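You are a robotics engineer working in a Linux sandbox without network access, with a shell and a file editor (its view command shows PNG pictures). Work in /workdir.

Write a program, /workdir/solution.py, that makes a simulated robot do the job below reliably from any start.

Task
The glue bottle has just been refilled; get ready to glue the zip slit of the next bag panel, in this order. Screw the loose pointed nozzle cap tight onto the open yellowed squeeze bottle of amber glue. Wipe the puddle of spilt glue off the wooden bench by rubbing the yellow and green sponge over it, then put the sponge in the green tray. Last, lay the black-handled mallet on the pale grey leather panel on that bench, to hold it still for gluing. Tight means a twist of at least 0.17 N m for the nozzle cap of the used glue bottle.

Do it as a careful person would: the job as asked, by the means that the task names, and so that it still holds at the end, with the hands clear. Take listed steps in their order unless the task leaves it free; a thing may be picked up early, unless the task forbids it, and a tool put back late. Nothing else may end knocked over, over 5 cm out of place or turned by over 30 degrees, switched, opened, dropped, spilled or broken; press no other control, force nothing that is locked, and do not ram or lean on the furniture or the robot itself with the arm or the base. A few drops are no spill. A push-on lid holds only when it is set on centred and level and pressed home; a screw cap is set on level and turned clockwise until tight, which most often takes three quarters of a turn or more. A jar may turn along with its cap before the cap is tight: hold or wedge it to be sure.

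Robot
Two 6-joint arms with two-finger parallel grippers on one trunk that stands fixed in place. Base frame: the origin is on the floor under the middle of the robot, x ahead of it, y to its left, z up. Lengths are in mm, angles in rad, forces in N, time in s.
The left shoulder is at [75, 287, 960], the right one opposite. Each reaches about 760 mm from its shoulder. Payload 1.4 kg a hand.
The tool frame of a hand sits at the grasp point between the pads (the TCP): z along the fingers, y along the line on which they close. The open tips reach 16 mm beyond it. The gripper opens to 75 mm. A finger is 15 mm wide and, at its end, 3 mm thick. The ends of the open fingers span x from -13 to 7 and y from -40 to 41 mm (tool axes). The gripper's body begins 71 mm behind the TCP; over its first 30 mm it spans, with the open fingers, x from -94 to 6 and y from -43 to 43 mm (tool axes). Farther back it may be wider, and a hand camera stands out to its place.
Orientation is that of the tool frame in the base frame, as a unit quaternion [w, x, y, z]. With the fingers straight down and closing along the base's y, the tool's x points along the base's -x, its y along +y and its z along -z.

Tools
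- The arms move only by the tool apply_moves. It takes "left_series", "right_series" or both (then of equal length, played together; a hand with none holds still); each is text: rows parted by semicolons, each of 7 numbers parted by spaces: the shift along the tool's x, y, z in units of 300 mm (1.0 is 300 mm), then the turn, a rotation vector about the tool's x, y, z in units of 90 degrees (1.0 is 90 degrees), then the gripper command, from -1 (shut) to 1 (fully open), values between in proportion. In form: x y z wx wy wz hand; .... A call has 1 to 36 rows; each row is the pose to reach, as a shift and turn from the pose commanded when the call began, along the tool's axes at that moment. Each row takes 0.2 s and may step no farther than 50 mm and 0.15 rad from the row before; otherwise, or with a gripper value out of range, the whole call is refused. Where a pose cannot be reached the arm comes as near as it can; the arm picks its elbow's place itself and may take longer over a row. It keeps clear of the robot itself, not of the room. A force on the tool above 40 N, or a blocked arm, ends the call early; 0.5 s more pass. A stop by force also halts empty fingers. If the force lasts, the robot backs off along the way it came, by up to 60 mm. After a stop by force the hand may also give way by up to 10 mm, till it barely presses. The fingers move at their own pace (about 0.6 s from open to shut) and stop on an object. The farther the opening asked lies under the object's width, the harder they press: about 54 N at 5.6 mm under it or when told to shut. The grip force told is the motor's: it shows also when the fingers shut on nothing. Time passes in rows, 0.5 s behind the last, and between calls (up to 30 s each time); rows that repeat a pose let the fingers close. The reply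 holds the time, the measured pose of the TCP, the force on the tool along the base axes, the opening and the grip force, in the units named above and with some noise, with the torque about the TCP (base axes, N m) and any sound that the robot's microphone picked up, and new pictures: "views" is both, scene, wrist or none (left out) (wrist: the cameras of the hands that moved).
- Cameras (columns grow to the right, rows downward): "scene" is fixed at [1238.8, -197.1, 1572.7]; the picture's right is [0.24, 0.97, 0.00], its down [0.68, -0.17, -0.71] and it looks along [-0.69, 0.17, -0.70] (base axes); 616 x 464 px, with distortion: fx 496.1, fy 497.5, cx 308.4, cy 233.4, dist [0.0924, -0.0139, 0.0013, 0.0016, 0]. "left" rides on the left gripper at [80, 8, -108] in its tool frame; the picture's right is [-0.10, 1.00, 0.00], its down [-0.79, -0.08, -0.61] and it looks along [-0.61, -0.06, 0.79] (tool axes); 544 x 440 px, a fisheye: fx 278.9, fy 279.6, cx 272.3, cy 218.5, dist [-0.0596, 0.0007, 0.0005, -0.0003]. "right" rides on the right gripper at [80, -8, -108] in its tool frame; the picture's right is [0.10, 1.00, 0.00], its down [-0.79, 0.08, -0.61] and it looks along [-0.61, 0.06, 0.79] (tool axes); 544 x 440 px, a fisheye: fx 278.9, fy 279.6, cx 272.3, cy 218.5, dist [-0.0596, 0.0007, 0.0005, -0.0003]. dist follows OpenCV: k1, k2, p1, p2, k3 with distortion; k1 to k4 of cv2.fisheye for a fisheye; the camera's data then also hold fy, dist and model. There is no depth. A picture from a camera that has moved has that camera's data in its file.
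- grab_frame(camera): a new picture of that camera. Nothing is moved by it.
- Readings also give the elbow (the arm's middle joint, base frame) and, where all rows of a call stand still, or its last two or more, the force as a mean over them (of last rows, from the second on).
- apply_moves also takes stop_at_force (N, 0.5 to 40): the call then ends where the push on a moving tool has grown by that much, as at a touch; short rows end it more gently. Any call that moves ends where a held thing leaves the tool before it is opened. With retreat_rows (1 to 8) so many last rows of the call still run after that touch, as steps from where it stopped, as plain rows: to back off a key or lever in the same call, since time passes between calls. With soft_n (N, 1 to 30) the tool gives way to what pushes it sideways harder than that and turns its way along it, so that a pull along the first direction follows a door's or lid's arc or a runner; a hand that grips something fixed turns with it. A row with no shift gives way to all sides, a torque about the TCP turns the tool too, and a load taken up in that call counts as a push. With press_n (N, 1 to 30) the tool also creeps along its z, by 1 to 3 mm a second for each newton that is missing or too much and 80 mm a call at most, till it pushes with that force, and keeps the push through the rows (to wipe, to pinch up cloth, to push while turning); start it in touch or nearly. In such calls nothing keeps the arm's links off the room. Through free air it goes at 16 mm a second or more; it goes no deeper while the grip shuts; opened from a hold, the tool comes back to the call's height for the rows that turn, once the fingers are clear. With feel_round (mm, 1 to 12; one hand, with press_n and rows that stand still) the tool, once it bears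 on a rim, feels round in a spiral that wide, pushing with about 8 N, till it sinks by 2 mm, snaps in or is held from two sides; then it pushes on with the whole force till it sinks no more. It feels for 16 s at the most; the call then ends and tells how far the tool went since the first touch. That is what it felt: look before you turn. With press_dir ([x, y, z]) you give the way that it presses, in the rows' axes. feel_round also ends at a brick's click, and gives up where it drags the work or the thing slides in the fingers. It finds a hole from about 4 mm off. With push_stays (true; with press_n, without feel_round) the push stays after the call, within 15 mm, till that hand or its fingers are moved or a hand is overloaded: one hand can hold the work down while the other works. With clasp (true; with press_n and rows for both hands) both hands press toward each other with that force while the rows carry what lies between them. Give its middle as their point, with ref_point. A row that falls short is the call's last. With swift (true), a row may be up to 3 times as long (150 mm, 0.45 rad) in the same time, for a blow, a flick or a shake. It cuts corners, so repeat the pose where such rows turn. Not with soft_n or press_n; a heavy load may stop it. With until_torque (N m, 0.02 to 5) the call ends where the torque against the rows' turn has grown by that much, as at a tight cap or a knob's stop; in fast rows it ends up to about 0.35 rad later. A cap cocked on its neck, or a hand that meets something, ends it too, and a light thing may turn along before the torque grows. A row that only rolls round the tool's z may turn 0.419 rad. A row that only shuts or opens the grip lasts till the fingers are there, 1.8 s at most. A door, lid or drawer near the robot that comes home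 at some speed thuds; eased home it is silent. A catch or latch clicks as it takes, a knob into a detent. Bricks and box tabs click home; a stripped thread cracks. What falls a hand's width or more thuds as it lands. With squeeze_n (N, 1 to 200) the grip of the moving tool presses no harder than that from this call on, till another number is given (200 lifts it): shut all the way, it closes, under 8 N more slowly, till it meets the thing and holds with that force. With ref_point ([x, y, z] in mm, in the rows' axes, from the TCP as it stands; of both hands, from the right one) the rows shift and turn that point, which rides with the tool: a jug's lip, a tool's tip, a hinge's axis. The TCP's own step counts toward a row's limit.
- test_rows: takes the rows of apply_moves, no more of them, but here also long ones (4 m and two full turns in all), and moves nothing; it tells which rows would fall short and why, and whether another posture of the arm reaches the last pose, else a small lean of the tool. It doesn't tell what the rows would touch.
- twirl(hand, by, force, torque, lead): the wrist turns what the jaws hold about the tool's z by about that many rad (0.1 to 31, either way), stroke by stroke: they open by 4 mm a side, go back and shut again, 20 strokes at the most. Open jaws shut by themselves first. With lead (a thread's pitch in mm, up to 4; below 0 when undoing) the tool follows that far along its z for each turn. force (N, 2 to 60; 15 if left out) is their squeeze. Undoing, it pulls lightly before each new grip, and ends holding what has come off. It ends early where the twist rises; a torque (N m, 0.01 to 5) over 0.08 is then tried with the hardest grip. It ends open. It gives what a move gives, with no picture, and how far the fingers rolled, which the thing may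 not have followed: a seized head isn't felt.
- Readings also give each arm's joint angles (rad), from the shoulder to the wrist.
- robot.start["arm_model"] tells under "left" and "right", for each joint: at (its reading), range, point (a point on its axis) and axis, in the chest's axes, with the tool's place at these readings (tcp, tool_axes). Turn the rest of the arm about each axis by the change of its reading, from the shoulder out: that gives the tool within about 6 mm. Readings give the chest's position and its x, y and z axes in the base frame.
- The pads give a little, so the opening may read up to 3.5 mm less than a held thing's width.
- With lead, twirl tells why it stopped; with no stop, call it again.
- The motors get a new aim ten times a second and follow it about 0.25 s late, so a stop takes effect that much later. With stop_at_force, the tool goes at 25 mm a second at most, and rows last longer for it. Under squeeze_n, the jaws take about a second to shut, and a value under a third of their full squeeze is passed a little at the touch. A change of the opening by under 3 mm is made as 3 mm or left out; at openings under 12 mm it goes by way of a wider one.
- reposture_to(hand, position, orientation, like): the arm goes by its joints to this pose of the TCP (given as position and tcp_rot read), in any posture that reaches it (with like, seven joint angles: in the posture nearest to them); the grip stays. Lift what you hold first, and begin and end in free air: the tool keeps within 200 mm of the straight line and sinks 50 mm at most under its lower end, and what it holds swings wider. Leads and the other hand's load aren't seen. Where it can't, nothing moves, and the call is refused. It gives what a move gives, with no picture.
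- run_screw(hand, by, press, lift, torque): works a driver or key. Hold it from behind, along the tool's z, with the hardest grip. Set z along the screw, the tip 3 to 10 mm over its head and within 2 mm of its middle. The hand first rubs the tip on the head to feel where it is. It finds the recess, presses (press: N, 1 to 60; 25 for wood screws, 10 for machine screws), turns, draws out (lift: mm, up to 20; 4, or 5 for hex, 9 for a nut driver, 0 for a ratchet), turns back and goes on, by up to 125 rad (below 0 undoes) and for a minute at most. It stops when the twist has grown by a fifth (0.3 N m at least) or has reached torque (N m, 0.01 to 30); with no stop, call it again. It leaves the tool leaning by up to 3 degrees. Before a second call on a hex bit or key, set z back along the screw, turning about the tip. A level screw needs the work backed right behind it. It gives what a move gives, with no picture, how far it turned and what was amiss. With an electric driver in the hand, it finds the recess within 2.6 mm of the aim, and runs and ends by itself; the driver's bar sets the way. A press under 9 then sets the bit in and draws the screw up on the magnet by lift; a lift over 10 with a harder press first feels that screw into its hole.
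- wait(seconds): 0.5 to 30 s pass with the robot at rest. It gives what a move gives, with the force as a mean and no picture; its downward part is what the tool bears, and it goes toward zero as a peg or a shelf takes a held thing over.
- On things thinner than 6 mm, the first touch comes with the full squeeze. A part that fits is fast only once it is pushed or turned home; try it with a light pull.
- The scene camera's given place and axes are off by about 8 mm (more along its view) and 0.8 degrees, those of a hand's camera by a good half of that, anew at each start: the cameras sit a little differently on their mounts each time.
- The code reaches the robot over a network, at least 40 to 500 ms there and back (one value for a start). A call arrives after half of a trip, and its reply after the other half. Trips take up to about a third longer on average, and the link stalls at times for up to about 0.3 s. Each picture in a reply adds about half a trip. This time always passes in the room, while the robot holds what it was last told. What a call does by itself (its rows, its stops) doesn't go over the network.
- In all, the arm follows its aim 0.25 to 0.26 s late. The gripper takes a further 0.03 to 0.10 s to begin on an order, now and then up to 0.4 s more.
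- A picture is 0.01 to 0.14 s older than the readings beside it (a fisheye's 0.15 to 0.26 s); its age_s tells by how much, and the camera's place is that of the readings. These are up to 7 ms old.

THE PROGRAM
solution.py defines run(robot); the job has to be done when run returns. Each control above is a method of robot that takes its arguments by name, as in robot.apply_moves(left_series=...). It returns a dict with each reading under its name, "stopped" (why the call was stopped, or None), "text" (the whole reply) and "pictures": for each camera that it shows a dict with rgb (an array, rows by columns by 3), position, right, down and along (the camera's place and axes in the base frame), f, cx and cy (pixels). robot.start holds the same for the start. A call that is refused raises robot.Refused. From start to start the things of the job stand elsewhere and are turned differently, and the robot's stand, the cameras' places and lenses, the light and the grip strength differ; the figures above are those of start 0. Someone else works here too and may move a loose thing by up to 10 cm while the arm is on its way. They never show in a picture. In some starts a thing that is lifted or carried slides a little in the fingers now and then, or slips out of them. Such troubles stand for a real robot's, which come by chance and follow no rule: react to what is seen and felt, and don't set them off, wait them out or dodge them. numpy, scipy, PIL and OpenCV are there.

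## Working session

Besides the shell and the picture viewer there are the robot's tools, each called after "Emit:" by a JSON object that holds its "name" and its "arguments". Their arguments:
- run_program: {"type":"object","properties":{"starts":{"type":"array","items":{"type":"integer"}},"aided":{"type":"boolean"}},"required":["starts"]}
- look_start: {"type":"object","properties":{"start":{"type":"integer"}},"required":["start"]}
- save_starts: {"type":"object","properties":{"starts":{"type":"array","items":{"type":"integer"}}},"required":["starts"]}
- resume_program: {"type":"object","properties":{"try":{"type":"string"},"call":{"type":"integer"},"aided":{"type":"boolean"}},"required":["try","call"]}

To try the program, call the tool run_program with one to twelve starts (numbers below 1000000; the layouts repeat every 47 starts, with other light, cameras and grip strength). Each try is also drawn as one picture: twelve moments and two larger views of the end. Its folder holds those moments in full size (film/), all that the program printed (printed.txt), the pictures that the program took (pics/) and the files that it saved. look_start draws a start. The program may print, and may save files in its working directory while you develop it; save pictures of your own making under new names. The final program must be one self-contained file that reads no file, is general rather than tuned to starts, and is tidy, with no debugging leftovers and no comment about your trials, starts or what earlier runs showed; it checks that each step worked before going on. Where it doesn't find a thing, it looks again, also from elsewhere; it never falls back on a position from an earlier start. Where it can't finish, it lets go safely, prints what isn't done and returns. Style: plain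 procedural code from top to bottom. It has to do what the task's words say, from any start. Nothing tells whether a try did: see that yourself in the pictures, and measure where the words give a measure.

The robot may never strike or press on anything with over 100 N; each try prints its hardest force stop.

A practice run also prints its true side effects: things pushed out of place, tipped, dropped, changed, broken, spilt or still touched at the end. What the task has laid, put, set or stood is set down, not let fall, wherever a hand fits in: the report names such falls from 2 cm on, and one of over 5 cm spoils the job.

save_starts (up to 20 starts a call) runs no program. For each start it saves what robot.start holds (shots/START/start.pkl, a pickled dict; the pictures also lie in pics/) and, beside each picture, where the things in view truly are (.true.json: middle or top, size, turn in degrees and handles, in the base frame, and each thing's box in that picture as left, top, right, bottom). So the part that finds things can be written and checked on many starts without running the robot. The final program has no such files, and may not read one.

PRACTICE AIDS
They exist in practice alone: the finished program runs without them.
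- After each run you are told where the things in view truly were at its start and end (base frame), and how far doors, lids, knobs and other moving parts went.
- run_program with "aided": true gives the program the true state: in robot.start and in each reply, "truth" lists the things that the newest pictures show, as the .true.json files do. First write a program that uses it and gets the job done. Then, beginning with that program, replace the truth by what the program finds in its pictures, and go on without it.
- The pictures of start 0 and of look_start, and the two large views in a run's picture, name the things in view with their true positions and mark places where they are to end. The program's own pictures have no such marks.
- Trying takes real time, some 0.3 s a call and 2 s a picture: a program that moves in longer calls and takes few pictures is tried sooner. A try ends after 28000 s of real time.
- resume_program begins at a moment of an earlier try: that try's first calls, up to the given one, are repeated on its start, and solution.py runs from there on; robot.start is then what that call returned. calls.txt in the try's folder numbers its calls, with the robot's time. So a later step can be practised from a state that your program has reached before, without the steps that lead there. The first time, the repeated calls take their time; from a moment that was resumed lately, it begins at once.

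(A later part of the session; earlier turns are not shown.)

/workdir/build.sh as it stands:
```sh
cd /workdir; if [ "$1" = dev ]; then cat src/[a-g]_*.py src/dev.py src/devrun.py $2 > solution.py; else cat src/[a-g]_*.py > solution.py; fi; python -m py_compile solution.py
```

```bash
cd /workdir && cat src/f_plan.py; cat src/dev.py src/devrun.py; cat tmp/o.sh tmp/t73.py
```

```text
# ---------------------------------------------------------------- choosing grasps and places

TURNING_LEANS = (-22, -11, 0, 12, 24, 32, 40)      # of the hand that screws the cap down, in degrees
WORK_WIDTH = 1160                  # of the stretch of bench before the robot on which things may be slid


def make_place(xy, yaw=0.0, base=0.0, cost=0.0):
    return SimpleNamespace(xy=np.array(xy, float), yaw=yaw, base=base, cost=cost)


def make_grasp(name, spot, R, width, floor, cost=0.0):
    """A tool pose in a thing's own frame: pads round the spot, opened to width, tips that far over its foot."""
    tips = np.array([(x, y, 16) for x in (-13, 7) for y in (-width / 2, width / 2)]) @ R.T
    along = (spot[2] - floor + tips[:, 2].min() + 3 * R[2, 0]) / R[2, 2]
    return SimpleNamespace(name=name, p=spot - R @ [-3, 0, along], R=R, width=width, cost=cost)


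def tilted(yaw, lean, roll=0):
    """Hand axes from degrees: leaning along the hand's body, and rolled sideways about that line."""
    return turn(np.radians(roll) * np.r_[heading(np.radians(yaw)), 0]) @ hand_axes(np.radians(yaw), np.radians(lean))


def raised(p, R, height):
    """A pose raised by height. A leaning hand also draws back as it rises, which keeps it within reach."""
    return p + height * UP - max(0, height - 20) * R[:, 2] * [1, 1, 0] * (R[2, 2] > -0.95), R


def pose_for(grasp, place, height=0.0):
    """The tool's pose with the grasped thing at a place, or raised over it."""
    Z = about_up(place.yaw)
    return raised(at(place.xy, place.base) + Z @ grasp.p, Z @ grasp.R, height)


def facing(grasp, xy, yaw, base=0.0, cost=0.0):
    """The place for a held thing at which the hand's body points toward yaw."""
    return make_place(xy, yaw - direction(-grasp.R[:, 0]), base, cost)


def cheapest(options, extra_cost):
    """The option with the least sum of its own cost and a further one that takes time to work out, and that sum."""
    best, least = None, np.inf
    for option in sorted(options, key=lambda option: option.cost):
        if option.cost >= least:
            break
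        cost = option.cost + extra_cost(option)
        if cost < least:
            best, least = option, cost
    return best, least


def tightness(gap):
    """What a small clearance costs."""
    return max(0.0, 22 - gap) / 5 if gap > 5 else np.inf


def descent_cost(arm, grasp, place, load, onto):
    """What the narrowest gap on the way down to a place costs, and an arm that is stretched nearly straight there."""
    q = joints_for(arm, *pose_for(grasp, place, 20))
    if q is None:
        return np.inf
    poses = [pose_for(grasp, place, height) for height in (70, 45, 20, 0)]
    gap = room(arm, poses, hand_balls(arm, grasp.width, load), (grasp.name, "bench", onto))
    return tightness(gap) + 8 * max(0.0, 0.7 - q[2])


def pick_cost(arm, grasp, place):
    """What it costs to take a thing at a place; a grasp that was tried in vain costs more."""
    failures = sum(old.name == grasp.name and np.allclose(old.R, grasp.R, atol=0.05) for old in world.tried)
    return 2 * failures + descent_cost(arm, grasp, place, None, "panel" if place.base else None)


def put_cost(arm, grasp, place, onto):
    return descent_cost(arm, grasp, place, grasp, onto)


def cap_grasp(yaw, lean, cost=0.0):
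    return make_grasp("cap", np.array([0, 0, 10]), tilted(yaw, lean), 46, 2, cost)


def cap_grasps(arm, leans):
    toward = np.degrees(bearing(arm, known("cap").xy))
    return [cap_grasp(toward + skew, lean, abs(skew) / 40) for skew in sorted(range(-105, 106, 15), key=abs) for lean in leans]


def twin_bodies(arm, q, hand, press=0.0):
    """The arm's balls where they truly are, and where the robot's own collision check has them by its commands."""
    return body_balls(arm, q, hand), body_balls(arm, q + give(arm, q, -press * UP) - arm.bias, hand)


def bodies_round_cap(arm, lean):
    """The yaws at which the hand could turn the cap, clockwise, each with the arm's bodies or None if out of reach."""
    grasp, hand, bottle = cap_grasp(0, lean), hand_balls(arm, 40), known("bottle")
    bodies = []
    for yaw in bearing(arm, bottle.xy) + np.radians(np.arange(100, -130, -7.5)):
        low, high = (joints_for(arm, *pose_for(grasp, make_place(bottle.xy, yaw, CAP_FOOT), h)) for h in (0, 34))
        bodies.append((yaw, None if low is None or high is None else twin_bodies(arm, low, hand, 5)))
    return bodies


def best_stroke(bodies_by_lean, others):
    """The cost, the hand's lean, the first yaw and the sweep of the best clockwise stroke beside the other arm."""
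    strokes = [(np.inf, 0, 0.0, 0.0)]
    for lean, bodies in bodies_by_lean.items():
        gaps = [min(gap_between(ours, theirs[theirs[:, 4] == 0]) for ours, theirs in zip(twin, others))
                if twin and gap_between(twin[0], others[0]) > 5 else -np.inf for _, twin in bodies]
        for i, j in itertools.combinations(range(len(bodies)), 2):
            sweep = bodies[i][0] - bodies[j][0]
            if sweep > 0.3:
                cost = abs(lean) / 12 + 2 / sweep + max(0, 14 - min(gaps[i:j + 1])) / 3
                strokes.append((cost, lean, bodies[i][0], sweep))
    return min(strokes)


def best_hold(left, right):
    """A grasp round the bottle's body, from the side, that leaves the other hand room to turn the cap."""
    bottle = known("bottle")
    bodies = {lean: bodies_round_cap(right, lean) for lean in TURNING_LEANS}
    toward = np.degrees(bearing(left, bottle.xy))
    grasps = [SimpleNamespace(name="bottle", p=[0, 0, 80] - R @ [0, 0, 15], R=R, width=75, cost=abs(skew) / 40)
              for skew in range(-40, 41, 10) for R in [tilted(toward + skew, 78)]]

    def extra_cost(grasp):
        cost = pick_cost(left, grasp, bottle)
        if cost < np.inf:
            q = joints_for(left, *pose_for(grasp, bottle))
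            cost += best_stroke(bodies, twin_bodies(left, q, hand_balls(left, 62)))[0]
        return cost

    return cheapest(grasps, extra_cost)[0]


def sponge_grasps(rolls):
    return [make_grasp("sponge", np.array([0, 0, 20]), tilted(yaw, lean, roll), 75, 10 - abs(roll) / 4,
                       abs(lean - 24) / 12 + abs(roll) / 10)
            for yaw, lean, roll in itertools.product((0, 180), (12, 20, 28, 36, 44), rolls)]


def wiping_lanes(arm, grasp, yaw):
    """Side-to-side lanes over the glue, as far as there is room for them, and the share of the glue they cover."""
    glue, hand = spin(world.glue, -yaw), hand_balls(arm, 40, grasp)
    near, far = glue[:, 0].min() + 28, glue[:, 0].max() - 28
    lanes, covered = [], np.zeros(len(glue), bool)
    for ahead in np.linspace(near, far, int((far - near) / 45) + 2) if far > near else [(near + far) / 2]:
        band = np.abs(glue[:, 0] - ahead) < 40
        if not band.any():
            continue
        across = np.arange(glue[band, 1].min() - 6, glue[band, 1].max() + 13, 6)
        places = [(side, facing(grasp, spin([ahead, side], yaw), yaw)) for side in across]
        runs = itertools.groupby(places, lambda spot: room(arm, [pose_for(grasp, spot[1], 10)], hand, ("bench",)) > 6
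                                 and room(arm, [pose_for(grasp, spot[1])], hand, ("bench", "panel")) > 6)
        run = max((list(run) for clear, run in runs if clear), key=len, default=[])
        if len(run) > 2:
            lanes.append([place for _, place in run])
            covered |= band & (glue[:, 1] > run[0][0] - 26) & (glue[:, 1] < run[-1][0] + 26)
    return lanes, covered.mean()


def best_wipe(arm, grasp):
    """The lanes that cover most of the glue, and the share that they cover."""
    best = ([], 0.0)
    for skew in (0, -20, 20, -40, 40):
        lanes, share = wiping_lanes(arm, grasp, bearing(arm, world.glue.mean(0)) + np.radians(skew))
        if share > best[1]:
            best = (lanes, share)
        if share == 1:
            break
    return best


def best_spot_in_tray(arm, grasp):
    tray = known("tray")
    spots = [facing(grasp, tray.xy, bearing(arm, tray.xy) + np.radians(skew), TRAY_FLOOR, abs(skew) / 30)
             for skew in range(-90, 91, 15)]
    return cheapest(spots, lambda spot: put_cost(arm, grasp, spot, "tray"))


def shaft_grasps(spots, leans, leeway):
    """Grasps along the mallet that keep the fingers off its head and the camera off its handle.

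    Each leeway mm from its centre of mass costs 1.
    """
    grasps, mallet = [], SimpleNamespace(name="mallet", xy=np.zeros(2), yaw=0.0, base=-BENCH)
    for s, yaw, lean, roll in itertools.product(spots, (0, 180), leans, (0, -14, 14)):
        grasp = make_grasp("mallet", np.array([s, 0, 14.5]), tilted(yaw, lean, roll), 44 - abs(roll) / 2, 3,
                           lean / 30 + abs(roll) / 6 + abs(s + 52) / leeway)
        balls = bare_hand(-1, 44).copy()
        balls[:, :3] = balls[:, :3] @ grasp.R.T + grasp.p
        off_head = (np.hypot(balls[:, 0] + 109, balls[:, 2] - 15.5) - balls[:, 3]).min() - 15.5
        if off_head > 1.5 and gap_to(balls[balls[:, 4] == 0], mallet) > 7:
            grasps.append(grasp)
    return grasps


def head_grasps(leans, cost):
    """Grasps round the nearer half of the mallet's head."""
    return [make_grasp("mallet", np.array([-109, -24 * side, 15.5]), tilted(90 * side, lean, roll), 54 - abs(roll) / 2, 3,
                       cost + lean / 30 + abs(roll) / 8)
            for side, lean, roll in itertools.product((-1, 1), leans, (0, -14, 14))]


def mallet_lifts():
    return shaft_grasps((-35, -52, -60), (12, 20, 28, 35, 41, 46), 12) + head_grasps((16, 25, 33, 40, 46), 3)


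def mallet_slides():
    """Ways to slide the mallet: held anywhere along it or by its head, or with shut fingers hooked over the head."""
    grasps = shaft_grasps((-63, -45, 10, 50, 95), (12, 26, 38, 47), 80) + head_grasps((16, 28, 39, 48), 1)
    for side, yaw, lean in itertools.product((-22, 22), (0, -25, 25, -45, 45), (46, 52, 58)):
        R = tilted(yaw, lean)
        grasps.append(SimpleNamespace(name="mallet", p=[-92, side, 24] - R @ [7, 0, 16], R=R, width=0,
                                      cost=3 + lean / 30 + abs(yaw) / 30))
    return grasps


def overhang(mallet):
    """How far the ends of the mallet's head or the middle of its grip lie outside the panel."""
    return beyond("panel", mallet.xy + spin([(-109, -40), (-109, 40), (50, 0)], mallet.yaw)).max()


def rests_on_panel():
    """Places for the mallet on the panel: best along it, with head and handle on it, on the near side of its slit."""
    panel = known("panel")
    near = heading(wrapped(panel.yaw + np.pi / 2, np.pi) + np.pi)
    rests = []
    for skew, along, shift, flip in itertools.product(range(-32, 33, 8), (10, 20, 30, 40), range(-20, 41, 10), (0, np.pi)):
        yaw = panel.yaw + flip + np.radians(skew)
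        rest = make_place(panel.xy + along * heading(yaw) + shift * near, yaw, PANEL_TOP)
        rest.cost = abs(skew) / 16 + abs(shift - 10) / 20 + abs(along - 30) / 30 + max(0, overhang(rest) + 16) / 4
        rests.append(rest)
    return [rest for rest in rests if overhang(rest) < 20]


def best_rest(arm, grasp, rests):
    return cheapest(rests, lambda rest: put_cost(arm, grasp, rest, "panel"))


def footprint(name, place):
    corners = [(x + u * length, y + v * width) for x, y, length, width, _, _ in BLOCKS[name] for u in (-1, 1) for v in (-1, 1)]
    return place.xy + spin(corners, place.yaw)


def best_slide(arm, lifts, slides):
    """Search a grid of places for the least sliding, with new grasps if need be, after which a lift can take the thing.

    Gives the first slide's grasp and the places along its way, or None.
    """
    thing = world.things.pop(lifts[0].name)
    hands = [hand_balls(arm, grasp.width, grasp) for grasp in slides]
    turns = (-1, 0, 1) if SYMMETRY[thing.name] else [0]
    moves = [(move, np.linalg.norm(move)) for move in itertools.product((-1, 0, 1), (-1, 0, 1), turns) if any(move)]
    front = MAP_X[np.argmax((world.weight > 0).mean(1) > 0.25)] + 10
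    side = max(WORK_WIDTH / 2, np.abs(footprint(thing.name, thing)[:, 1]).max() + 10)

    @functools.cache
    def place_at(cell):
        place = make_place(thing.xy + 40 * np.array(cell[:2]), thing.yaw + np.radians(20) * cell[2])
        x, y = footprint(thing.name, place).T
        return place if cell == (0, 0, 0) or (x.min() > front and np.abs(y).max() < side and max(map(abs, cell[:2])) < 5) else None

    LOOSE, LIFTED = -1, -2
    queue = [(grasp.cost + pick_cost(arm, grasp, thing), k, (0, 0, 0), ()) for k, grasp in enumerate(slides)]
    heapq.heapify(queue)
    done, found = {(LOOSE, (0, 0, 0))}, None
    while queue and queue[0][0] < np.inf and len(done) < 150000 and not found:
        cost, hold, cell, way = heapq.heappop(queue)
        if (hold, cell) in done or not place_at(cell):
            continue
        done.add((hold, cell))
        place, way = place_at(cell), way + ((hold, cell),)
        if hold == LIFTED:
            first = itertools.takewhile(lambda state: state[0] != LOOSE, way)
            found = slides[way[0][0]], [place_at(cell) for _, cell in first]
            nexts = []
        elif hold == LOOSE:
            lift = cheapest(lifts, lambda grasp: pick_cost(arm, grasp, place))[1] - lifts[0].cost
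            nexts = [(1.5 * lift, LIFTED, cell)] + [(5 + grasp.cost, k, cell) for k, grasp in enumerate(slides)]
        else:
            grasp = slides[hold]
            gap = room(arm, [pose_for(grasp, place)], hands[hold], (thing.name, "bench"))
            if gap < 8:
                continue
            back = -unit(spin(grasp.R[:, 2], place.yaw))
            nexts = [(tightness(gap) / 2, LOOSE, cell)]
            nexts += [(far + tightness(gap) / 4, hold, tuple(a + b for a, b in zip(cell, move))) for move, far in moves
                      if grasp.width or (not move[2] and back @ move[:2] > 0.75 * far)]
        for more, *state in nexts:
            if tuple(state) not in done:
                heapq.heappush(queue, (cost + more, *state, way))
    world.things[thing.name] = thing
    return found


# ---- dev
import pickle, time as _t
np.set_printoptions(precision=2,suppress=True,linewidth=170)
CALLS=[]; VIEWS=[]
class Spy:
    def __init__(s,r): s.r=r; s.start=r.start; s.Refused=r.Refused
    def __getattr__(s,n):
        f=getattr(s.r,n)
        def g(**k):
            o=f(**k); CALLS.append((n,k,o)); return o
        return g
_mv=make_view
def make_view(p,n):
    v=_mv(p,n); v.call=len(CALLS); v.told=(v.p,v.R); VIEWS.append(v)
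    if len(VIEWS)>20:
        for k in ('kinds','red','yellow','light','colour','free','wood'): vars(VIEWS[-12]).pop(k,None)
    return v
def dump():
    keep=('name','rgb','p','R','fx','fy','cx','cy','dist','fisheye','located','q','call','support','told','bodies')
    pickle.dump(dict(start=world.robot.start,calls=CALLS,views=[{k:getattr(v,k) for k in keep if hasattr(v,k)} for v in VIEWS],arms=world.arms,looks=globals().get("LOOKS_LOG"),grain=world.grain,weight=world.weight),open('log.pkl','wb'))
def thing(name):
    return [t for t in world.robot.start['truth'] if t['name'].startswith(name) and 'centre' in t][0]
def deg(R,R0=None): return np.degrees(rotvec(R@(FINGERS_DOWN if R0 is None else R0).T))
def tr(name):
    return [t for t in world.read['truth'] if t['name'].startswith(name) and 'centre' in t]
def st(arm,tag='',name=None):
    p,R=tool_pose(arm); r=world.read; n=arm.name
    print(len(CALLS),tag,(p-[0,0,760]).round(1),'z',R[:,2].round(2),'op',r[n+'_opening'],'F',r[n+'_wrist_force'],'T',r[n+'_torque'],*[(t['centre'],t.get('yaw'),t.get('tilt')) for t in (tr(name) if name else [])])
import traceback, functools
NAMES=dict(bottle='used',cap='nozz',sponge='spon',tray='tray',panel='top pan',mallet='two')
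TRUTH={}
def tru(n):
    for r in [world.robot.start]+[c[2] for c in CALLS][::-1][:0]: pass
    for r in [c[2] for c in CALLS[::-1]]+[world.robot.start]:
        for t in r.get('truth',[]):
            if t['name'].startswith(NAMES[n]) and 'centre' in t: return '%s y%s t%s'%([int(c) for c in t['centre']],t.get('yaw'),t.get('tilt'))
    return ''
def say(*a): print('[%d]'%len(CALLS),*a,flush=True)
def fmt(x):
    if isinstance(x,SimpleNamespace):
        if hasattr(x,'bias'): return x.name
        if hasattr(x,'width'): return 'G(%s p%s z%s c%.1f)'%(x.name,x.p.round(0),x.R[:,2].round(2),x.cost)
        if hasattr(x,'xy'): return 'P(%s %.0f b%.0f%s)'%(x.xy.round(1),np.degrees(x.yaw),x.base,' s%.2f f%.2f v%.2f'%(x.score,x.fit,x.seen) if hasattr(x,'score') else '')
        return 'view(%s,%s)'%(x.name,x.located)
    if isinstance(x,(list,tuple)): return '['+', '.join(fmt(y) for y in (x if len(x)<6 else list(x[:3])+list(x[-1:])))+']'
    if isinstance(x,np.ndarray): return str(x.round(1)) if x.size<7 else 'arr%d'%len(x)
    if isinstance(x,float): return '%.2f'%x
    if callable(x) or isinstance(x,dict): return '.'
    return str(x)
def spy(name,extra=None,args=True):
    f=globals()[name]
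    def g(*a,**k):
        t=_t.process_time(); r=f(*a,**k); t=_t.process_time()-t
        say(name,' '.join(fmt(x) for x in a) if args else '','->',fmt(r),extra(*a) if extra else '','%.1fs'%t if t>1.5 else ''); return r
    globals()[name]=g
def armstate(arm,*a):
    p,R=tool_pose(arm); r=world.read; n=arm.name
    return 'tcp%s op%s F%s'%((p-[0,0,760]).round(1),r[n+'_opening'],r[n+'_wrist_force'])
_find=find; LOOKS_LOG=[]
def find(name,views,middle,half):
    r=_find(name,views,middle,half); LOOKS_LOG.append((len(CALLS),name,[v.call for v in views],np.array(middle),half,r and dict(vars(r)))); return r
_ip=in_place; IP=[]
def in_place(t,views):
    r=_ip(t,views); IP.append((len(CALLS),t.name,r[0].score,r[0].fit,r[0].seen,r[1])); return r
def check_extra(name,views):
    l=[x for x in LOOKS_LOG if x[0]==len(CALLS)]
    return ' '.join('%s%s%.2f%s'%(x[1][:3],'=' if x[5] else '!',x[2],'/%.2f'%x[3] if x[3]!=1 else '') for x in IP if x[0]==len(CALLS))+' | '+' '.join('%s:%s'%(x[1][:3],'-' if x[5] is None else '%.2f/%.2f'%(x[5]['score'],x[5]['fit'])) for x in l)+' now '+fmt(world.things[name])+' true '+tru(name)
spy('check_on',check_extra); spy('lower',lambda arm,g,*a:armstate(arm)+' '+tru(g.name)); spy('shut_on',lambda arm,g:armstate(arm)+' '+tru(g.name))
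spy('take_stock',lambda v:' '.join(n+fmt(t)+' true '+tru(n)+'\n' for n,t in world.things.items())+fmt(world.glue),False)
for n in ('cap_in_hand','find_cap_on_bottle','sponge_in_tray','find_neck','best_hold','best_slide','glue_left','usable','refind'):
    if n!='refind': spy(n,(lambda *a:fmt(world.things.get('cap'))+tru('cap')) if 'cap' in n else None,False)
spy('read_twist',lambda arm:'yaw %.0f '%np.degrees(direction(-tool_pose(arm)[1][:,0]))+armstate(arm)+tru('cap')+tru('bottle'),False)
spy('let_go',lambda arm,p:armstate(arm)); spy('rub',armstate,False); spy('check_hold',lambda arm:armstate(arm)+tru(arm.load.name))
_fu=fit_upright
_lb=learn_bias
def learn_bias(arm,view):
    p,R=tool_pose(arm); _lb(arm,view)
    if world.things: say('   bias',arm.name,pose_gap(*tool_pose(arm),p,R).round(1),view.support)
spy('lay_mallet',lambda:'overhang %.0f '%overhang(known('mallet'))+fmt(known('mallet'))+fmt(known('panel'))+tru('mallet')+tru('panel'))
spy('hold_bottle',lambda arm,o:armstate(arm)+tru('bottle'))
_route=route
def route(arm,start,goal):
    r=_route(arm,start,goal); say('route',arm.name,(chain(arm,goal)[0]-[0,0,760]).round(0),'lift %.2f'%(goal[1]-r[-2][1] if len(r)>1 else 0)); return r
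spy('cap_stroke',None,False); spy('anchor',lambda arm:'adrift %s'%arm.adrift)
import os
_print=print; OUT=open('out.txt','w')
def print(*a,**k):
    _print(*a,file=OUT,flush=True)
    if not str(a[0]).startswith('['): _print(*a)
_run=run
def run(robot):
    t=_t.process_time()
    try: _run(Spy(robot))
    except Exception: print(traceback.format_exc()[-900:])
    finally:
        say('cpu %.0f'%(_t.process_time()-t),'pictures',len(VIEWS),'time',world.read['time_s']); dump()
cut -c1-${4:-200} /workdir/runs/$1/out.txt | grep -v "bias\|route" | sed 's/ G([^)]*)//; s/ s0\.[0-9]* f[01]\.[0-9]* v0\.[0-9]*//; s/yNone tNone//; s/\[view(\([a-z]*\),True), view(scene,True)\]//' | awk '/read_twist/{printf "%s ",$4; next}{print}' | sed -n "${2:-1},${3:-1000}p"
import pickle,sys,glob
for d in sorted(sum([glob.glob('/workdir/runs/%s*/log.pkl'%a) for a in sys.argv[1:]],[])):
    L=pickle.load(open(d,'rb'))
    for i,(c,k,o) in enumerate(L['calls']):
        x=[l for l in o['text'].split('\n') if not l.startswith(('left_','right_','chest','time','taken')) and 'joints allow' not in l]
        if x: print(d[14:-8],i+1,c,[l[:230] for l in x])
```

```bash
cd /workdir && sh build.sh dev
```

```text
(no output)
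```

Emit:
{"name": "run_program", "arguments": {"starts": [343,367,356,329,375,297]}}

```text
start 343: the program ran to its end; ended at 470 s after 257 calls; force stops 0; side effects: none; picture: runs/033_start343/film.png
truly, at the start (base frame, mm): used glue bottle middle [456.0, -46.0, 819.0], turned 175.0 degrees; sponge middle [418.0, 196.0, 776.0]; tray for finished tags top [575.0, 428.0, 763.0], turned 50.0 degrees; two-faced mallet middle [618.0, -212.0, 772.0], turned -129.0 degrees; top panel of the left pile middle [650.0, 64.0, 763.0], its own corners [[611.0, 179.0, 764.0], [549.0, -3.0, 762.0], [674.0, -46.0, 763.0], [736.0, 136.0, 762.0]], 100% lying open; nozzle cap of the used glue bottle middle [440.0, -260.0, 793.0], turned -90.0 degrees
truly, at the end (base frame, mm): used glue bottle middle [457.0, -48.0, 819.0], turned 172.0 degrees; sponge middle [574.0, 427.0, 780.0]; tray for finished tags top [575.0, 428.0, 763.0], turned 50.0 degrees; two-faced mallet middle [645.0, 104.0, 773.0], turned 161.0 degrees; top panel of the left pile middle [654.0, 63.0, 761.0], its own corners [[615.0, 178.0, 761.0], [553.0, -3.0, 761.0], [678.0, -46.0, 761.0], [740.0, 135.0, 761.0]], 100% lying open; tray for finished tags middle [575.0, 428.0, 772.0], turned 50.0 degrees; glue brush middle [485.0, -676.0, 765.0], turned -87.0 degrees; lid of the glue pot middle [510.0, -750.0, 818.0], turned -90.0 degrees; glue pot middle [510.0, -750.0, 791.0], turned -90.0 degrees; nozzle cap of the used glue bottle middle [457.0, -48.0, 898.0], turned -142.0 degrees; nozzle cap of the new glue bottle middle [650.0, -750.0, 898.0], turned -70.0 degrees; crepe rubber block middle [690.0, -670.0, 769.0], turned -70.0 degrees; blunt bone folder middle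 [770.0, -529.0, 763.0], turned -78.0 degrees; pencil middle [730.0, 460.0, 764.0], turned -80.0 degrees; new glue bottle middle [650.0, -750.0, 819.0], turned -70.0 degrees
truly, parts that move: drying fan speed dial turns from 0 (shut) to 120 (open) degrees: 0 at the start, 0 to 0 on the way, 0 at the end
Done: cap tight, spill wiped, sponge in the tray, mallet on the panel.

start 367: the program ran to its end; ended at 432 s after 258 calls; force stops 0; side effects: none; picture: runs/033_start367/film.png
truly, at the start (base frame, mm): used glue bottle middle [434.0, -238.0, 819.0], turned -147.0 degrees; sponge middle [474.0, 135.0, 776.0]; tray for finished tags top [537.0, 417.0, 763.0], turned 122.0 degrees; two-faced mallet middle [653.0, -306.0, 772.0], turned -56.0 degrees; top panel of the left pile middle [650.0, 14.0, 763.0], its own corners [[611.0, 128.0, 764.0], [549.0, -53.0, 762.0], [674.0, -96.0, 763.0], [736.0, 86.0, 762.0]], 100% lying open; nozzle cap of the used glue bottle middle [440.0, -310.0, 793.0], turned -90.0 degrees; glue brush middle [485.0, -726.0, 765.0], turned -87.0 degrees
truly, at the end (base frame, mm): used glue bottle middle [432.0, -239.0, 819.0], turned -149.0 degrees; sponge middle [532.0, 414.0, 780.0]; tray for finished tags top [537.0, 417.0, 763.0], turned 122.0 degrees; two-faced mallet middle [616.0, -19.0, 773.0], turned -19.0 degrees; top panel of the left pile middle [653.0, 16.0, 761.0], its own corners [[614.0, 131.0, 762.0], [551.0, -50.0, 761.0], [677.0, -94.0, 761.0], [739.0, 88.0, 761.0]], 100% lying open; nozzle cap of the used glue bottle middle [432.0, -239.0, 898.0], turned -156.0 degrees; tray for finished tags middle [537.0, 417.0, 772.0], turned 122.0 degrees; glue brush middle [485.0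, -726.0, 765.0], turned -87.0 degrees; lid of the glue pot middle [510.0, -800.0, 818.0], turned -90.0 degrees; pencil middle [730.0, 410.0, 764.0], turned -80.0 degrees; glue pot middle [510.0, -800.0, 791.0], turned -90.0 degrees; blunt bone folder middle [770.0, -579.0, 763.0], turned -78.0 degrees; nozzle cap of the new glue bottle middle [650.0, -800.0, 898.0], turned -70.0 degrees
truly, parts that move: drying fan speed dial turns from 0 (shut) to 120 (open) degrees: 0 at the start, 0 to 0 on the way, 0 at the end; drying fan vanes turns from 0 (shut) to 180 (open) degrees: 0 at the start, 0 to 0 on the way, 0 at the end
Done: cap tight, spill wiped, sponge in the tray, mallet on the panel.

start 356: the program ran to its end; ended at 641 s after 365 calls; force stops 0; side effects: none; picture: runs/033_start356/film.png
truly, at the start (base frame, mm): used glue bottle middle [577.0, -216.0, 819.0], turned 18.0 degrees; sponge middle [514.0, 205.0, 776.0]; tray for finished tags top [518.0, 371.0, 763.0], turned -90.0 degrees; two-faced mallet middle [649.0, -524.0, 772.0], turned 0.0 degrees; top panel of the left pile middle [700.0, 14.0, 763.0], its own corners [[661.0, 128.0, 764.0], [599.0, -53.0, 762.0], [724.0, -96.0, 763.0], [786.0, 86.0, 762.0]], 100% lying open; nozzle cap of the used glue bottle middle [490.0, -310.0, 793.0], turned -90.0 degrees; tray for finished tags middle [518.0, 371.0, 772.0], turned -90.0 degrees
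truly, at the end (base frame, mm): used glue bottle middle [572.0, -219.0, 819.0], turned 16.0 degrees; sponge middle [516.0, 369.0, 780.0]; tray for finished tags top [518.0, 371.0, 763.0], turned -90.0 degrees; two-faced mallet middle [692.0, 41.0, 773.0], turned 160.0 degrees; top panel of the left pile middle [700.0, 14.0, 761.0], its own corners [[661.0, 129.0, 761.0], [599.0, -53.0, 761.0], [724.0, -96.0, 761.0], [786.0, 86.0, 761.0]], 100% lying open; tray for finished tags middle [518.0, 371.0, 772.0], turned -90.0 degrees; nozzle cap of the used glue bottle middle [572.0, -219.0, 898.0], turned 154.0 degrees; glue brush middle [535.0, -726.0, 765.0], turned -87.0 degrees; lid of the glue pot middle [560.0, -800.0, 818.0], turned -90.0 degrees; glue pot middle [560.0, -800.0, 791.0], turned -90.0 degrees
the right arm stopped: stopped in row 4 (right hand): the held thing left the tool; the commanded pose is now the measured one; trying again
Done: cap tight, spill wiped, sponge in the tray, mallet on the panel.

start 329: the program ran to its end; ended at 520 s after 262 calls; force stops 0; side effects: none; picture: runs/033_start329/film.png
truly, at the start (base frame, mm): used glue bottle middle [550.0, -141.0, 819.0], turned 105.0 degrees; sponge middle [460.0, 117.0, 776.0]; tray for finished tags top [506.0, 354.0, 763.0], turned -68.0 degrees; two-faced mallet middle [715.0, -285.0, 772.0], turned -160.0 degrees; top panel of the left pile middle [700.0, 14.0, 763.0], its own corners [[661.0, 128.0, 764.0], [599.0, -53.0, 762.0], [724.0, -96.0, 763.0], [786.0, 86.0, 762.0]], 100% lying open; nozzle cap of the used glue bottle middle [490.0, -310.0, 793.0], turned -90.0 degrees; tray for finished tags middle [506.0, 354.0, 772.0], turned -68.0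 degrees
truly, at the end (base frame, mm): used glue bottle middle [546.0, -144.0, 819.0], turned 97.0 degrees; sponge middle [506.0, 353.0, 780.0]; tray for finished tags top [506.0, 354.0, 763.0], turned -68.0 degrees; two-faced mallet middle [667.0, 52.0, 773.0], turned -175.0 degrees; top panel of the left pile middle [702.0, 14.0, 761.0], its own corners [[661.0, 129.0, 760.0], [601.0, -54.0, 761.0], [727.0, -95.0, 761.0], [787.0, 87.0, 761.0]], 100% lying open; tray for finished tags middle [506.0, 354.0, 772.0], turned -68.0 degrees; nozzle cap of the used glue bottle middle [546.0, -144.0, 898.0], turned 156.0 degrees; glue brush middle [535.0, -726.0, 765.0], turned -87.0 degrees; lid of the glue pot middle [560.0, -800.0, 818.0], turned -90.0 degrees; glue pot middle [560.0, -800.0, 791.0], turned -90.0 degrees
Done: cap tight, spill wiped, sponge in the tray, mallet on the panel.

start 375: the program ran to its end; ended at 464 s after 276 calls; force stops 0; side effects: none; picture: runs/033_start375/film.png
truly, at the start (base frame, mm): used glue bottle middle [527.0, -173.0, 819.0], turned -117.0 degrees; sponge middle [470.0, 67.0, 776.0]; tray for finished tags top [526.0, 374.0, 763.0], turned -107.0 degrees; two-faced mallet middle [668.0, -350.0, 772.0], turned 167.0 degrees; top panel of the left pile middle [700.0, -36.0, 763.0], its own corners [[661.0, 78.0, 764.0], [599.0, -103.0, 762.0], [724.0, -146.0, 763.0], [786.0, 36.0, 762.0]], 100% lying open; nozzle cap of the used glue bottle middle [490.0, -360.0, 793.0], turned -90.0 degrees
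truly, at the end (base frame, mm): used glue bottle middle [527.0, -175.0, 819.0], turned -118.0 degrees; sponge middle [529.0, 374.0, 780.0]; tray for finished tags top [526.0, 374.0, 763.0], turned -107.0 degrees; two-faced mallet middle [695.0, 1.0, 773.0], turned 160.0 degrees; top panel of the left pile middle [701.0, -36.0, 761.0], its own corners [[661.0, 78.0, 761.0], [599.0, -103.0, 761.0], [725.0, -146.0, 761.0], [786.0, 36.0, 761.0]], 100% lying open; tray for finished tags middle [526.0, 374.0, 772.0], turned -107.0 degrees; nozzle cap of the used glue bottle middle [527.0, -175.0, 898.0], turned -180.0 degrees; glue brush middle [535.0, -776.0, 765.0], turned -87.0 degrees
Done: cap tight, spill wiped, sponge in the tray, mallet on the panel.

start 297: the program ran to its end; ended at 460 s after 233 calls; force stops 0; side effects: none; picture: runs/033_start297/film.png
truly, at the start (base frame, mm): used glue bottle middle [396.0, -253.0, 819.0], turned 55.0 degrees; sponge middle [406.0, 107.0, 776.0]; tray for finished tags top [528.0, 293.0, 763.0], turned 77.0 degrees; two-faced mallet middle [680.0, -283.0, 772.0], turned -177.0 degrees; top panel of the left pile middle [650.0, -36.0, 761.0], its own corners [[611.0, 79.0, 762.0], [549.0, -103.0, 761.0], [674.0, -146.0, 761.0], [736.0, 36.0, 761.0]], 100% lying open; nozzle cap of the used glue bottle middle [440.0, -360.0, 793.0], turned -90.0 degrees; tray for finished tags middle [528.0, 293.0, 772.0], turned 77.0 degrees
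truly, at the end (base frame, mm): used glue bottle middle [398.0, -253.0, 819.0], turned 52.0 degrees; sponge middle [526.0, 292.0, 780.0]; tray for finished tags top [528.0, 293.0, 763.0], turned 77.0 degrees; two-faced mallet middle [639.0, 3.0, 773.0], turned 160.0 degrees; top panel of the left pile middle [653.0, -33.0, 761.0], its own corners [[615.0, 83.0, 761.0], [551.0, -98.0, 761.0], [676.0, -142.0, 761.0], [740.0, 38.0, 761.0]], 100% lying open; nozzle cap of the used glue bottle middle [398.0, -253.0, 898.0], turned -150.0 degrees; tray for finished tags middle [528.0, 293.0, 772.0], turned 77.0 degrees; glue brush middle [485.0, -776.0, 765.0], turned -87.0 degrees; pencil middle [730.0, 360.0, 764.0], turned -80.0 degrees
Done: cap tight, spill wiped, sponge in the tray, mallet on the panel.
```

```bash
cd /workdir && python tmp/t73.py 033 && sh tmp/o.sh 033_start356 1 200 230
```

```text
033_start343 251 apply_moves ["right hand out of reach, approached as far as the arm can: row 1 (row 1: the arm can't take that pose from this posture; short by 0.0 mm and 0.052 rad)"]
033_start356 291 apply_moves ['stopped in row 4 (right hand): the held thing left the tool; the commanded pose is now the measured one']
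[12] find_cap_on_bottle  -> False None 
[12] take_stock  -> None bottleP([ 580.1 -209.3] 0 b0) true 
 capP([ 494.4 -304.2] 0 b0) true 
 trayP([511.9 375.4] 1 b0) true 
 panelP([693.3  24.4] 72 b0) true 
 spongeP([513.1 211.2] 114 b0) true 
 malletP([ 656.7 -516.6] 271 b0) true 
arr1888 6.4s
[12] cap_stroke  -> [24, 1.13, 1.96]  
[16] check_on cap  -> 0.44 cap=0.83/0.75 bot=0.41/0.80 tra=0.60 pan=0.89 spo=0.90 mal=0.43/0.75 | cap:0.83/0.75 now P([ 494.8 -304.2] 0 b0) true  
[18] lower right P([ 494.8 -304.2] 0 b0) [55, 42] -> 41.68 tcp[ 478.2 -303.1   61.1] op46.1 F[-3.2, 0.2, -0.1]  
[20] check_on cap  -> 0.12 cap=0.83/0.75 bot=0.40/0.76 tra=0.60 pan=0.88 spo=0.90 mal=0.42/0.76 | cap:0.83/0.75 now P([ 494.9 -304.2] 0 b0) true  
[26] lower right P([ 494.9 -304.2] 0 b0) [30, 20, 10, 0] -> -0.50 tcp[ 487.  -304.4   19. ] op46.1 F[0.0, -0.9, 1.5]  
[27] shut_on right -> None tcp[ 487.  -304.1   18.9] op30.4 F[-1.1, -0.5, 1.5]  
[28] cap_in_hand  -> [ 0.2  0.  20.5] None 
[29] cap_stroke  -> [24, 1.13, 1.96]  
[31] check_hold right -> None tcp[ 573.7 -224.9  162.5] op30.4 F[-5.8, -0.4, -0.7] 
[33] check_on bottle  -> 0.43 bot=0.40/0.72 tra=0.57 pan=0.87 spo=0.78 mal=0.48/0.79 | bot:0.41/0.71 now P([ 580.3 -209.7] 0 b0) true  
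[33] cap_stroke  -> [24, 1.13, 1.96]  
[35] lower right P([ 580.3 -209.7] 65 b106) [30, 26] -> 24.28 tcp[ 575.1 -219.3  149.1] op30.4 F[1.6, 0.1, -0.8]  
[36] check_hold right -> None tcp[ 575.1 -219.   148.6] op30.4 F[1.6, 0.1, -0.8] 
[36] cap_in_hand  -> [-0.3  0.  20.8] None 
[36] cap_stroke  -> [24, 1.13, 1.96]  
[36] cap_stroke  -> [24, 1.13, 1.96]  
[43] lower right P([ 580.2 -209.8] 65 b106) [22, 18, 15, 2] -> 4.36 tcp[ 576.5 -217.9  129.2] op30.4 F[12.3, 0.4, 2.3]  
[43] find_neck  -> 4.36  
[44] check_hold right -> None tcp[ 576.5 -217.9  129.2] op30.4 F[12.3, 0.4, 2.3] 
[44] cap_in_hand  -> [ 0.   0.  20.6] None 
[48] let_go right P([ 580.2 -209.8] 0 b106) -> None tcp[ 573.8 -205.4  128.2] op46.4 F[1.9, 0.6, -0.6] 
[51] best_hold  ->  
[54] check_on bottle  -> 1.63 bot=0.34/0.73 tra!0.33 pan=0.89 spo=0.90 mal=0.42/0.67 | bot:0.34/0.73 tra:0.51/1.00 now P([ 578.7 -209.4] 0 b0) true  
[54] find_cap_on_bottle  -> True P([ 577.9 -209.2] 0 b109) 
[57] lower left P([ 577.9 -209.2] 0 b0) [55, 42] -> 43.96 tcp[ 568.6 -174.9  127.1] op75.0 F[-3.6, 2.7, 1.4]  
[59] find_cap_on_bottle  -> True P([ 579.9 -211.2] 0 b110) 
[65] lower left P([ 579.9 -211.2] 0 b0) [30, 20, 12, 0] -> -0.79 tcp[ 575.4 -197.2   82.3] op75.0 F[-7.0, 6.4, 1.2]  
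[66] hold_bottle left right -> None tcp[ 576.  -197.2   82.8] op64.3 F[-0.6, 0.5, 0.5] 
[66] cap_stroke  -> [40, 1.39, 0.65]  
[76] lower right P([ 578.4 -209.8] 80 b106) [34, 24, 14, 0] -> 1.54 tcp[ 576.5 -221.4  126.3] op46.4 F[-1.6, -0.3, -1.3]  
0.04 0.08 0.06 0.08 0.10 0.10 0.10 0.06 0.08 -0.02 0.08 0.07 0.10 0.10 0.07 0.07 0.12 0.15 0.13 0.09 0.08 0.08 0.08 0.09 0.09 0.08 0.06 0.06 0.09 0.06 0.07 0.06 0.05 0.08 0.09 0.06 0.18 0.21 0.23 0.27 0.35 0.36 0.37 0.46 [189] find_cap_on_bottle  -> True P([ 575.2 -213.2] 0 b105) 
[189] usable  -> [G(sponge p[-6.  0. 27.] z[ 0.34  0.   -0.94] c0.3),, G(sponge p[ 6. -0. 27.] z[-0.34  0.   -0.94] c0.3), G(sponge p[ 5. -0. 27.] z[-0.21  0.   -0.98] c3.4)]  
[193] check_on sponge  -> 0.00 spo=0.92 bot=0.35/0.77 tra=0.74 pan=0.89 mal=0.49/0.75 | spo:0.91/1.00 now P([513.1 211.2] 114 b0) true  
[195] lower left P([513.1 211.2] 114 b0) [55, 42] -> 43.30 tcp[507.  224.5  70.7] op75.0 F[1.1, 0.6, 2.0]  
[197] check_on sponge  -> 0.00 spo=0.89 bot=0.36/0.77 tra=0.73 pan=0.88 mal=0.49/0.80 | spo:0.89/1.00 now P([513.1 211.2] 114 b0) true  
[203] lower left P([513.1 211.2] 114 b0) [30, 20, 10, 0] -> -1.41 tcp[509.8 217.5  26. ] op75.0 F[-4.0, 1.6, 0.5]  
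[204] shut_on left -> None tcp[512.  217.1  27.6] op34.6 F[-0.5, -1.1, 1.7]  
[205] check_hold left -> None tcp[503.8 233.6  95.3] op31.7 F[-1.1, -1.0, -1.8] 
[206] check_hold left -> None tcp[469.1  34.1 100.5] op31.7 F[1.3, 0.5, 0.6] 
[210] lower left P([487.4  20.7] -214 b0) [45, 20, 8, 0] -> 4.96 tcp[484.3  23.8  32.6] op31.7 F[0.2, -0.3, 2.3]  
[233] rub  -> None tcp[509.7   7.6  92.8] op31.7 F[7.8, -4.4, -0.9] 
[236] glue_left  -> []  
[237] check_hold left -> None tcp[488.4 371.4 101.1] op31.7 F[2.2, -0.7, 0.2] 
[239] check_on tray  -> 0.00 tra=0.71 bot=0.39/0.78 pan=0.88 mal=0.49/0.79 | tra:0.70/1.00 now P([511.9 375.4] 1 b0) true  
[245] lower left P([511.9 375.4] -171 b3) [50, 35, 20, 1] -> 4.49 tcp[508.2 374.6  35.1] op31.7 F[3.1, 0.4, 1.6]  
[247] let_go left P([513.4 375.5] -170 b3) -> None tcp[507.7 374.3  33.8] op74.9 F[1.8, 1.0, 0.1] 
[252] sponge_in_tray  -> True  
[252] usable  -> [G(mallet p[-109.   32.   19.] z[ 0.   -0.72 -0.69] c4.9),, G(mallet p[-111.   36.   25.] z[ 0.19 -0.64 -0.74] c6.1), G(mallet p[-112.   32.   26.] z[ 0.22 
[252] best_slide  -> [G(mallet p[-109.  -30.   20.] z[ 0.    0.47 -0.88] c1.9), [P([ 656.7 -516.6] 271 b0), P([ 656.7 -516.6] 291 b0), P([ 656.7 -516.6] 311 b0), P([ 616.7 -556.6] 331 b0)]]  
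[256] check_on mallet  -> 0.74 mal=0.45/0.72 bot=0.35/0.75 tra=0.51 pan=0.85 | mal:0.46/0.71 now P([ 656.9 -516. ] 271 b0) true  1.8s
[258] lower right P([ 656.9 -516. ] 271 b0) [55, 42] -> 41.14 tcp[ 613.7 -409.    61.6] op54.2 F[-6.6, 1.9, 0.9]  
[260] check_on mallet  -> 0.30 mal=0.42/0.69 bot=0.36/0.77 tra=0.51 pan=0.84 | mal:0.45/0.69 now P([ 657.  -515.8] 271 b0) true  1.7s
[266] lower right P([ 657.  -515.8] 271 b0) [30, 20, 10, 0] -> -1.63 tcp[ 622.3 -406.3   18.8] op54.2 F[-6.8, 0.9, 1.5]  
[267] shut_on right -> None tcp[ 623.5 -407.1   19.3] op30.7 F[1.0, -0.9, 0.5]  
[270] let_go right P([ 616.8 -553.3] -28 b0) -> None tcp[ 507.7 -526.3   20. ] op53.8 F[-1.1, 1.2, -0.5] 
[273] check_on mallet  -> 6.35 mal=0.32/0.72 bot=0.38/0.74 tra=0.52 pan=0.86 | mal:0.49/0.72 now P([ 620.1 -547.9] -29 b0) true  2.4s
[278] check_on mallet  -> 0.96 mal=0.46/0.72 bot!0.38/0.44 tra!0.49 pan=0.77 | mal:0.47/0.70 bot:- tra:0.52/1.00 now P([ 620.4 -548.1] -28 b0) true  3.4s
[280] lower right P([ 620.4 -548.1] -28 b0) [55, 42] -> 44.08 tcp[ 540.3 -452.5   69.5] op46.7 F[-5.7, 0.4, 2.0]  
[282] check_on mallet  -> 1.06 mal=0.45/0.69 bot!0.38/0.48 tra!0.49 pan=0.70 | mal:0.45/0.67 bot:- tra:0.53/1.00 now P([ 620.3 -548.8] -28 b0) true  3.5s
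[288] lower right P([ 620.3 -548.8] -28 b0) [30, 20, 10, 0] -> -0.25 tcp[ 538.2 -465.4   25.2] op46.7 F[-2.7, 0.4, 1.0]  
[289] shut_on right -> None tcp[ 538.7 -465.6   25.2] op30.1 F[0.1, 1.1, 0.8]  
[290] check_hold right -> None tcp[ 539.3 -435.6   93. ] op30.1 F[1.5, -0.1, -6.0] 
[292] anchor right -> None adrift False 
the right arm stopped: stopped in row 4 (right hand): the held thing left the tool; the commanded pose is now the measured one; trying again
[311] find_cap_on_bottle  -> True P([ 575.8 -212.5] 0 b104) 
[311] take_stock  -> None bottleP([ 575.8 -212.5] 0 b0) true 
 trayP([511.6 375.3] 1 b0) true 
 panelP([693.4  24.2] 72 b0) true 
 capP([ 575.8 -212.5] 0 b104) true 
 malletP([ 654.9 -463.1] 329 b0) true 
[] 5.5s
[311] usable  -> [G(mallet p[-109.   32.   19.] z[ 0.   -0.72 -0.69] c4.9),, G(mallet p[-111.   36.   25.] z[ 0.19 -0.64 -0.74] c6.1), G(mallet p[-112.   32.   26.] z[ 0.22 
[311] best_slide  -> [G(mallet p[-51.   0.  20.] z[ 0.44  0.   -0.9 ] c1.0), [P([ 654.9 -463.1] 329 b0), P([ 614.9 -503.1] 349 b0)]]  
[315] check_on mallet  -> 0.86 mal=0.67/0.78 bot=0.39/0.78 tra=0.51 pan=0.89 | mal:0.64/0.78 now P([ 654.5 -462.8] 329 b0) true  2.1s
[317] lower right P([ 654.5 -462.8] 329 b0) [55, 42] -> 42.59 tcp[ 602.6 -431.1   63. ] op45.4 F[-7.1, 0.2, 0.3]  
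[319] check_on mallet  -> 0.21 mal=0.65/0.77 bot=0.39/0.78 tra=0.51 pan=0.89 | mal:0.64/0.77 now P([ 654.4 -463. ] 329 b0) true  2.2s
[325] lower right P([ 654.4 -463. ] 329 b0) [30, 20, 10, 0] -> -0.91 tcp[ 611.1 -436.5   19.5] op45.4 F[7.1, -0.6, -0.4]  
[326] shut_on right -> None tcp[ 609.9 -436.4   21.1] op13.4 F[6.3, -0.7, 0.6]  
[329] let_go right P([ 614.2 -502.4] -11 b0) -> None tcp[ 559.4 -501.6   19.7] op44.5 F[-2.8, 0.8, 0.4] 
[332] check_on mallet  -> 6.32 mal=0.43/0.77 bot=0.41/0.75 tra=0.51 pan=0.89 | mal:0.64/0.77 now P([ 617.2 -497.7] -10 b0) true  2.4s
[336] check_on mallet  -> 0.73 mal=0.49/0.69 bot!0.35/0.49 tra=0.51 pan!0.59 | mal:0.49/0.69 bot:- pan:- now P([ 616.9 -498.3] -10 b0) true  3.3s
[338] lower right P([ 616.9 -498.3] -10 b0) [55, 42] -> 42.48 tcp[ 518.1 -432.3   61.6] op54.4 F[-0.2, 0.3, 0.4]  
[340] check_on mallet  -> 0.50 mal=0.49/0.67 bot!0.24/0.45 tra=0.51 pan=0.76 | mal:0.52/0.66 bot:- now P([ 616.5 -498.1] -10 b0) true  2.6s
[346] lower right P([ 616.5 -498.1] -10 b0) [30, 20, 10, 0] -> -0.08 tcp[ 513.7 -448.2   19.1] op54.4 F[-5.3, 0.0, 1.0]  
[347] shut_on right -> None tcp[ 514.2 -448.4   19.1] op30.4 F[-4.5, 0.9, 1.3]  
[348] check_hold right -> None tcp[ 517.2 -410.3   86.4] op30.6 F[1.4, 0.1, -6.4] 
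[350] check_hold right -> None tcp[587.8 -39.6  98.7] op30.4 F[0.3, 0.7, -1.2] 
[352] check_on panel  -> 0.00 pan=0.91 bot=0.34/0.73 tra=0.51 | pan:0.91/1.00 now P([693.4  24.2] 72 b0) true  
[358] lower right P([690.2  46.4] 72 b3) [50, 35, 20, 1] -> 5.66 tcp[626.2 -46.2  27.9] op30.4 F[-2.2, -0.9, -0.1]  
[360] let_go right P([691.   49.8] 71 b3) -> None tcp[624.  -46.9  16.7] op54.4 F[-6.2, -2.8, 1.6] 
[365] lay_mallet  -> None overhang -22 P([692.7  50.3] 72 b3)P([693.4  24.2] 72 b0) 20.4s
Done: cap tight, spill wiped, sponge in the tray, mallet on the panel.
[365] cpu 72 pictures 68 time 641.1
```

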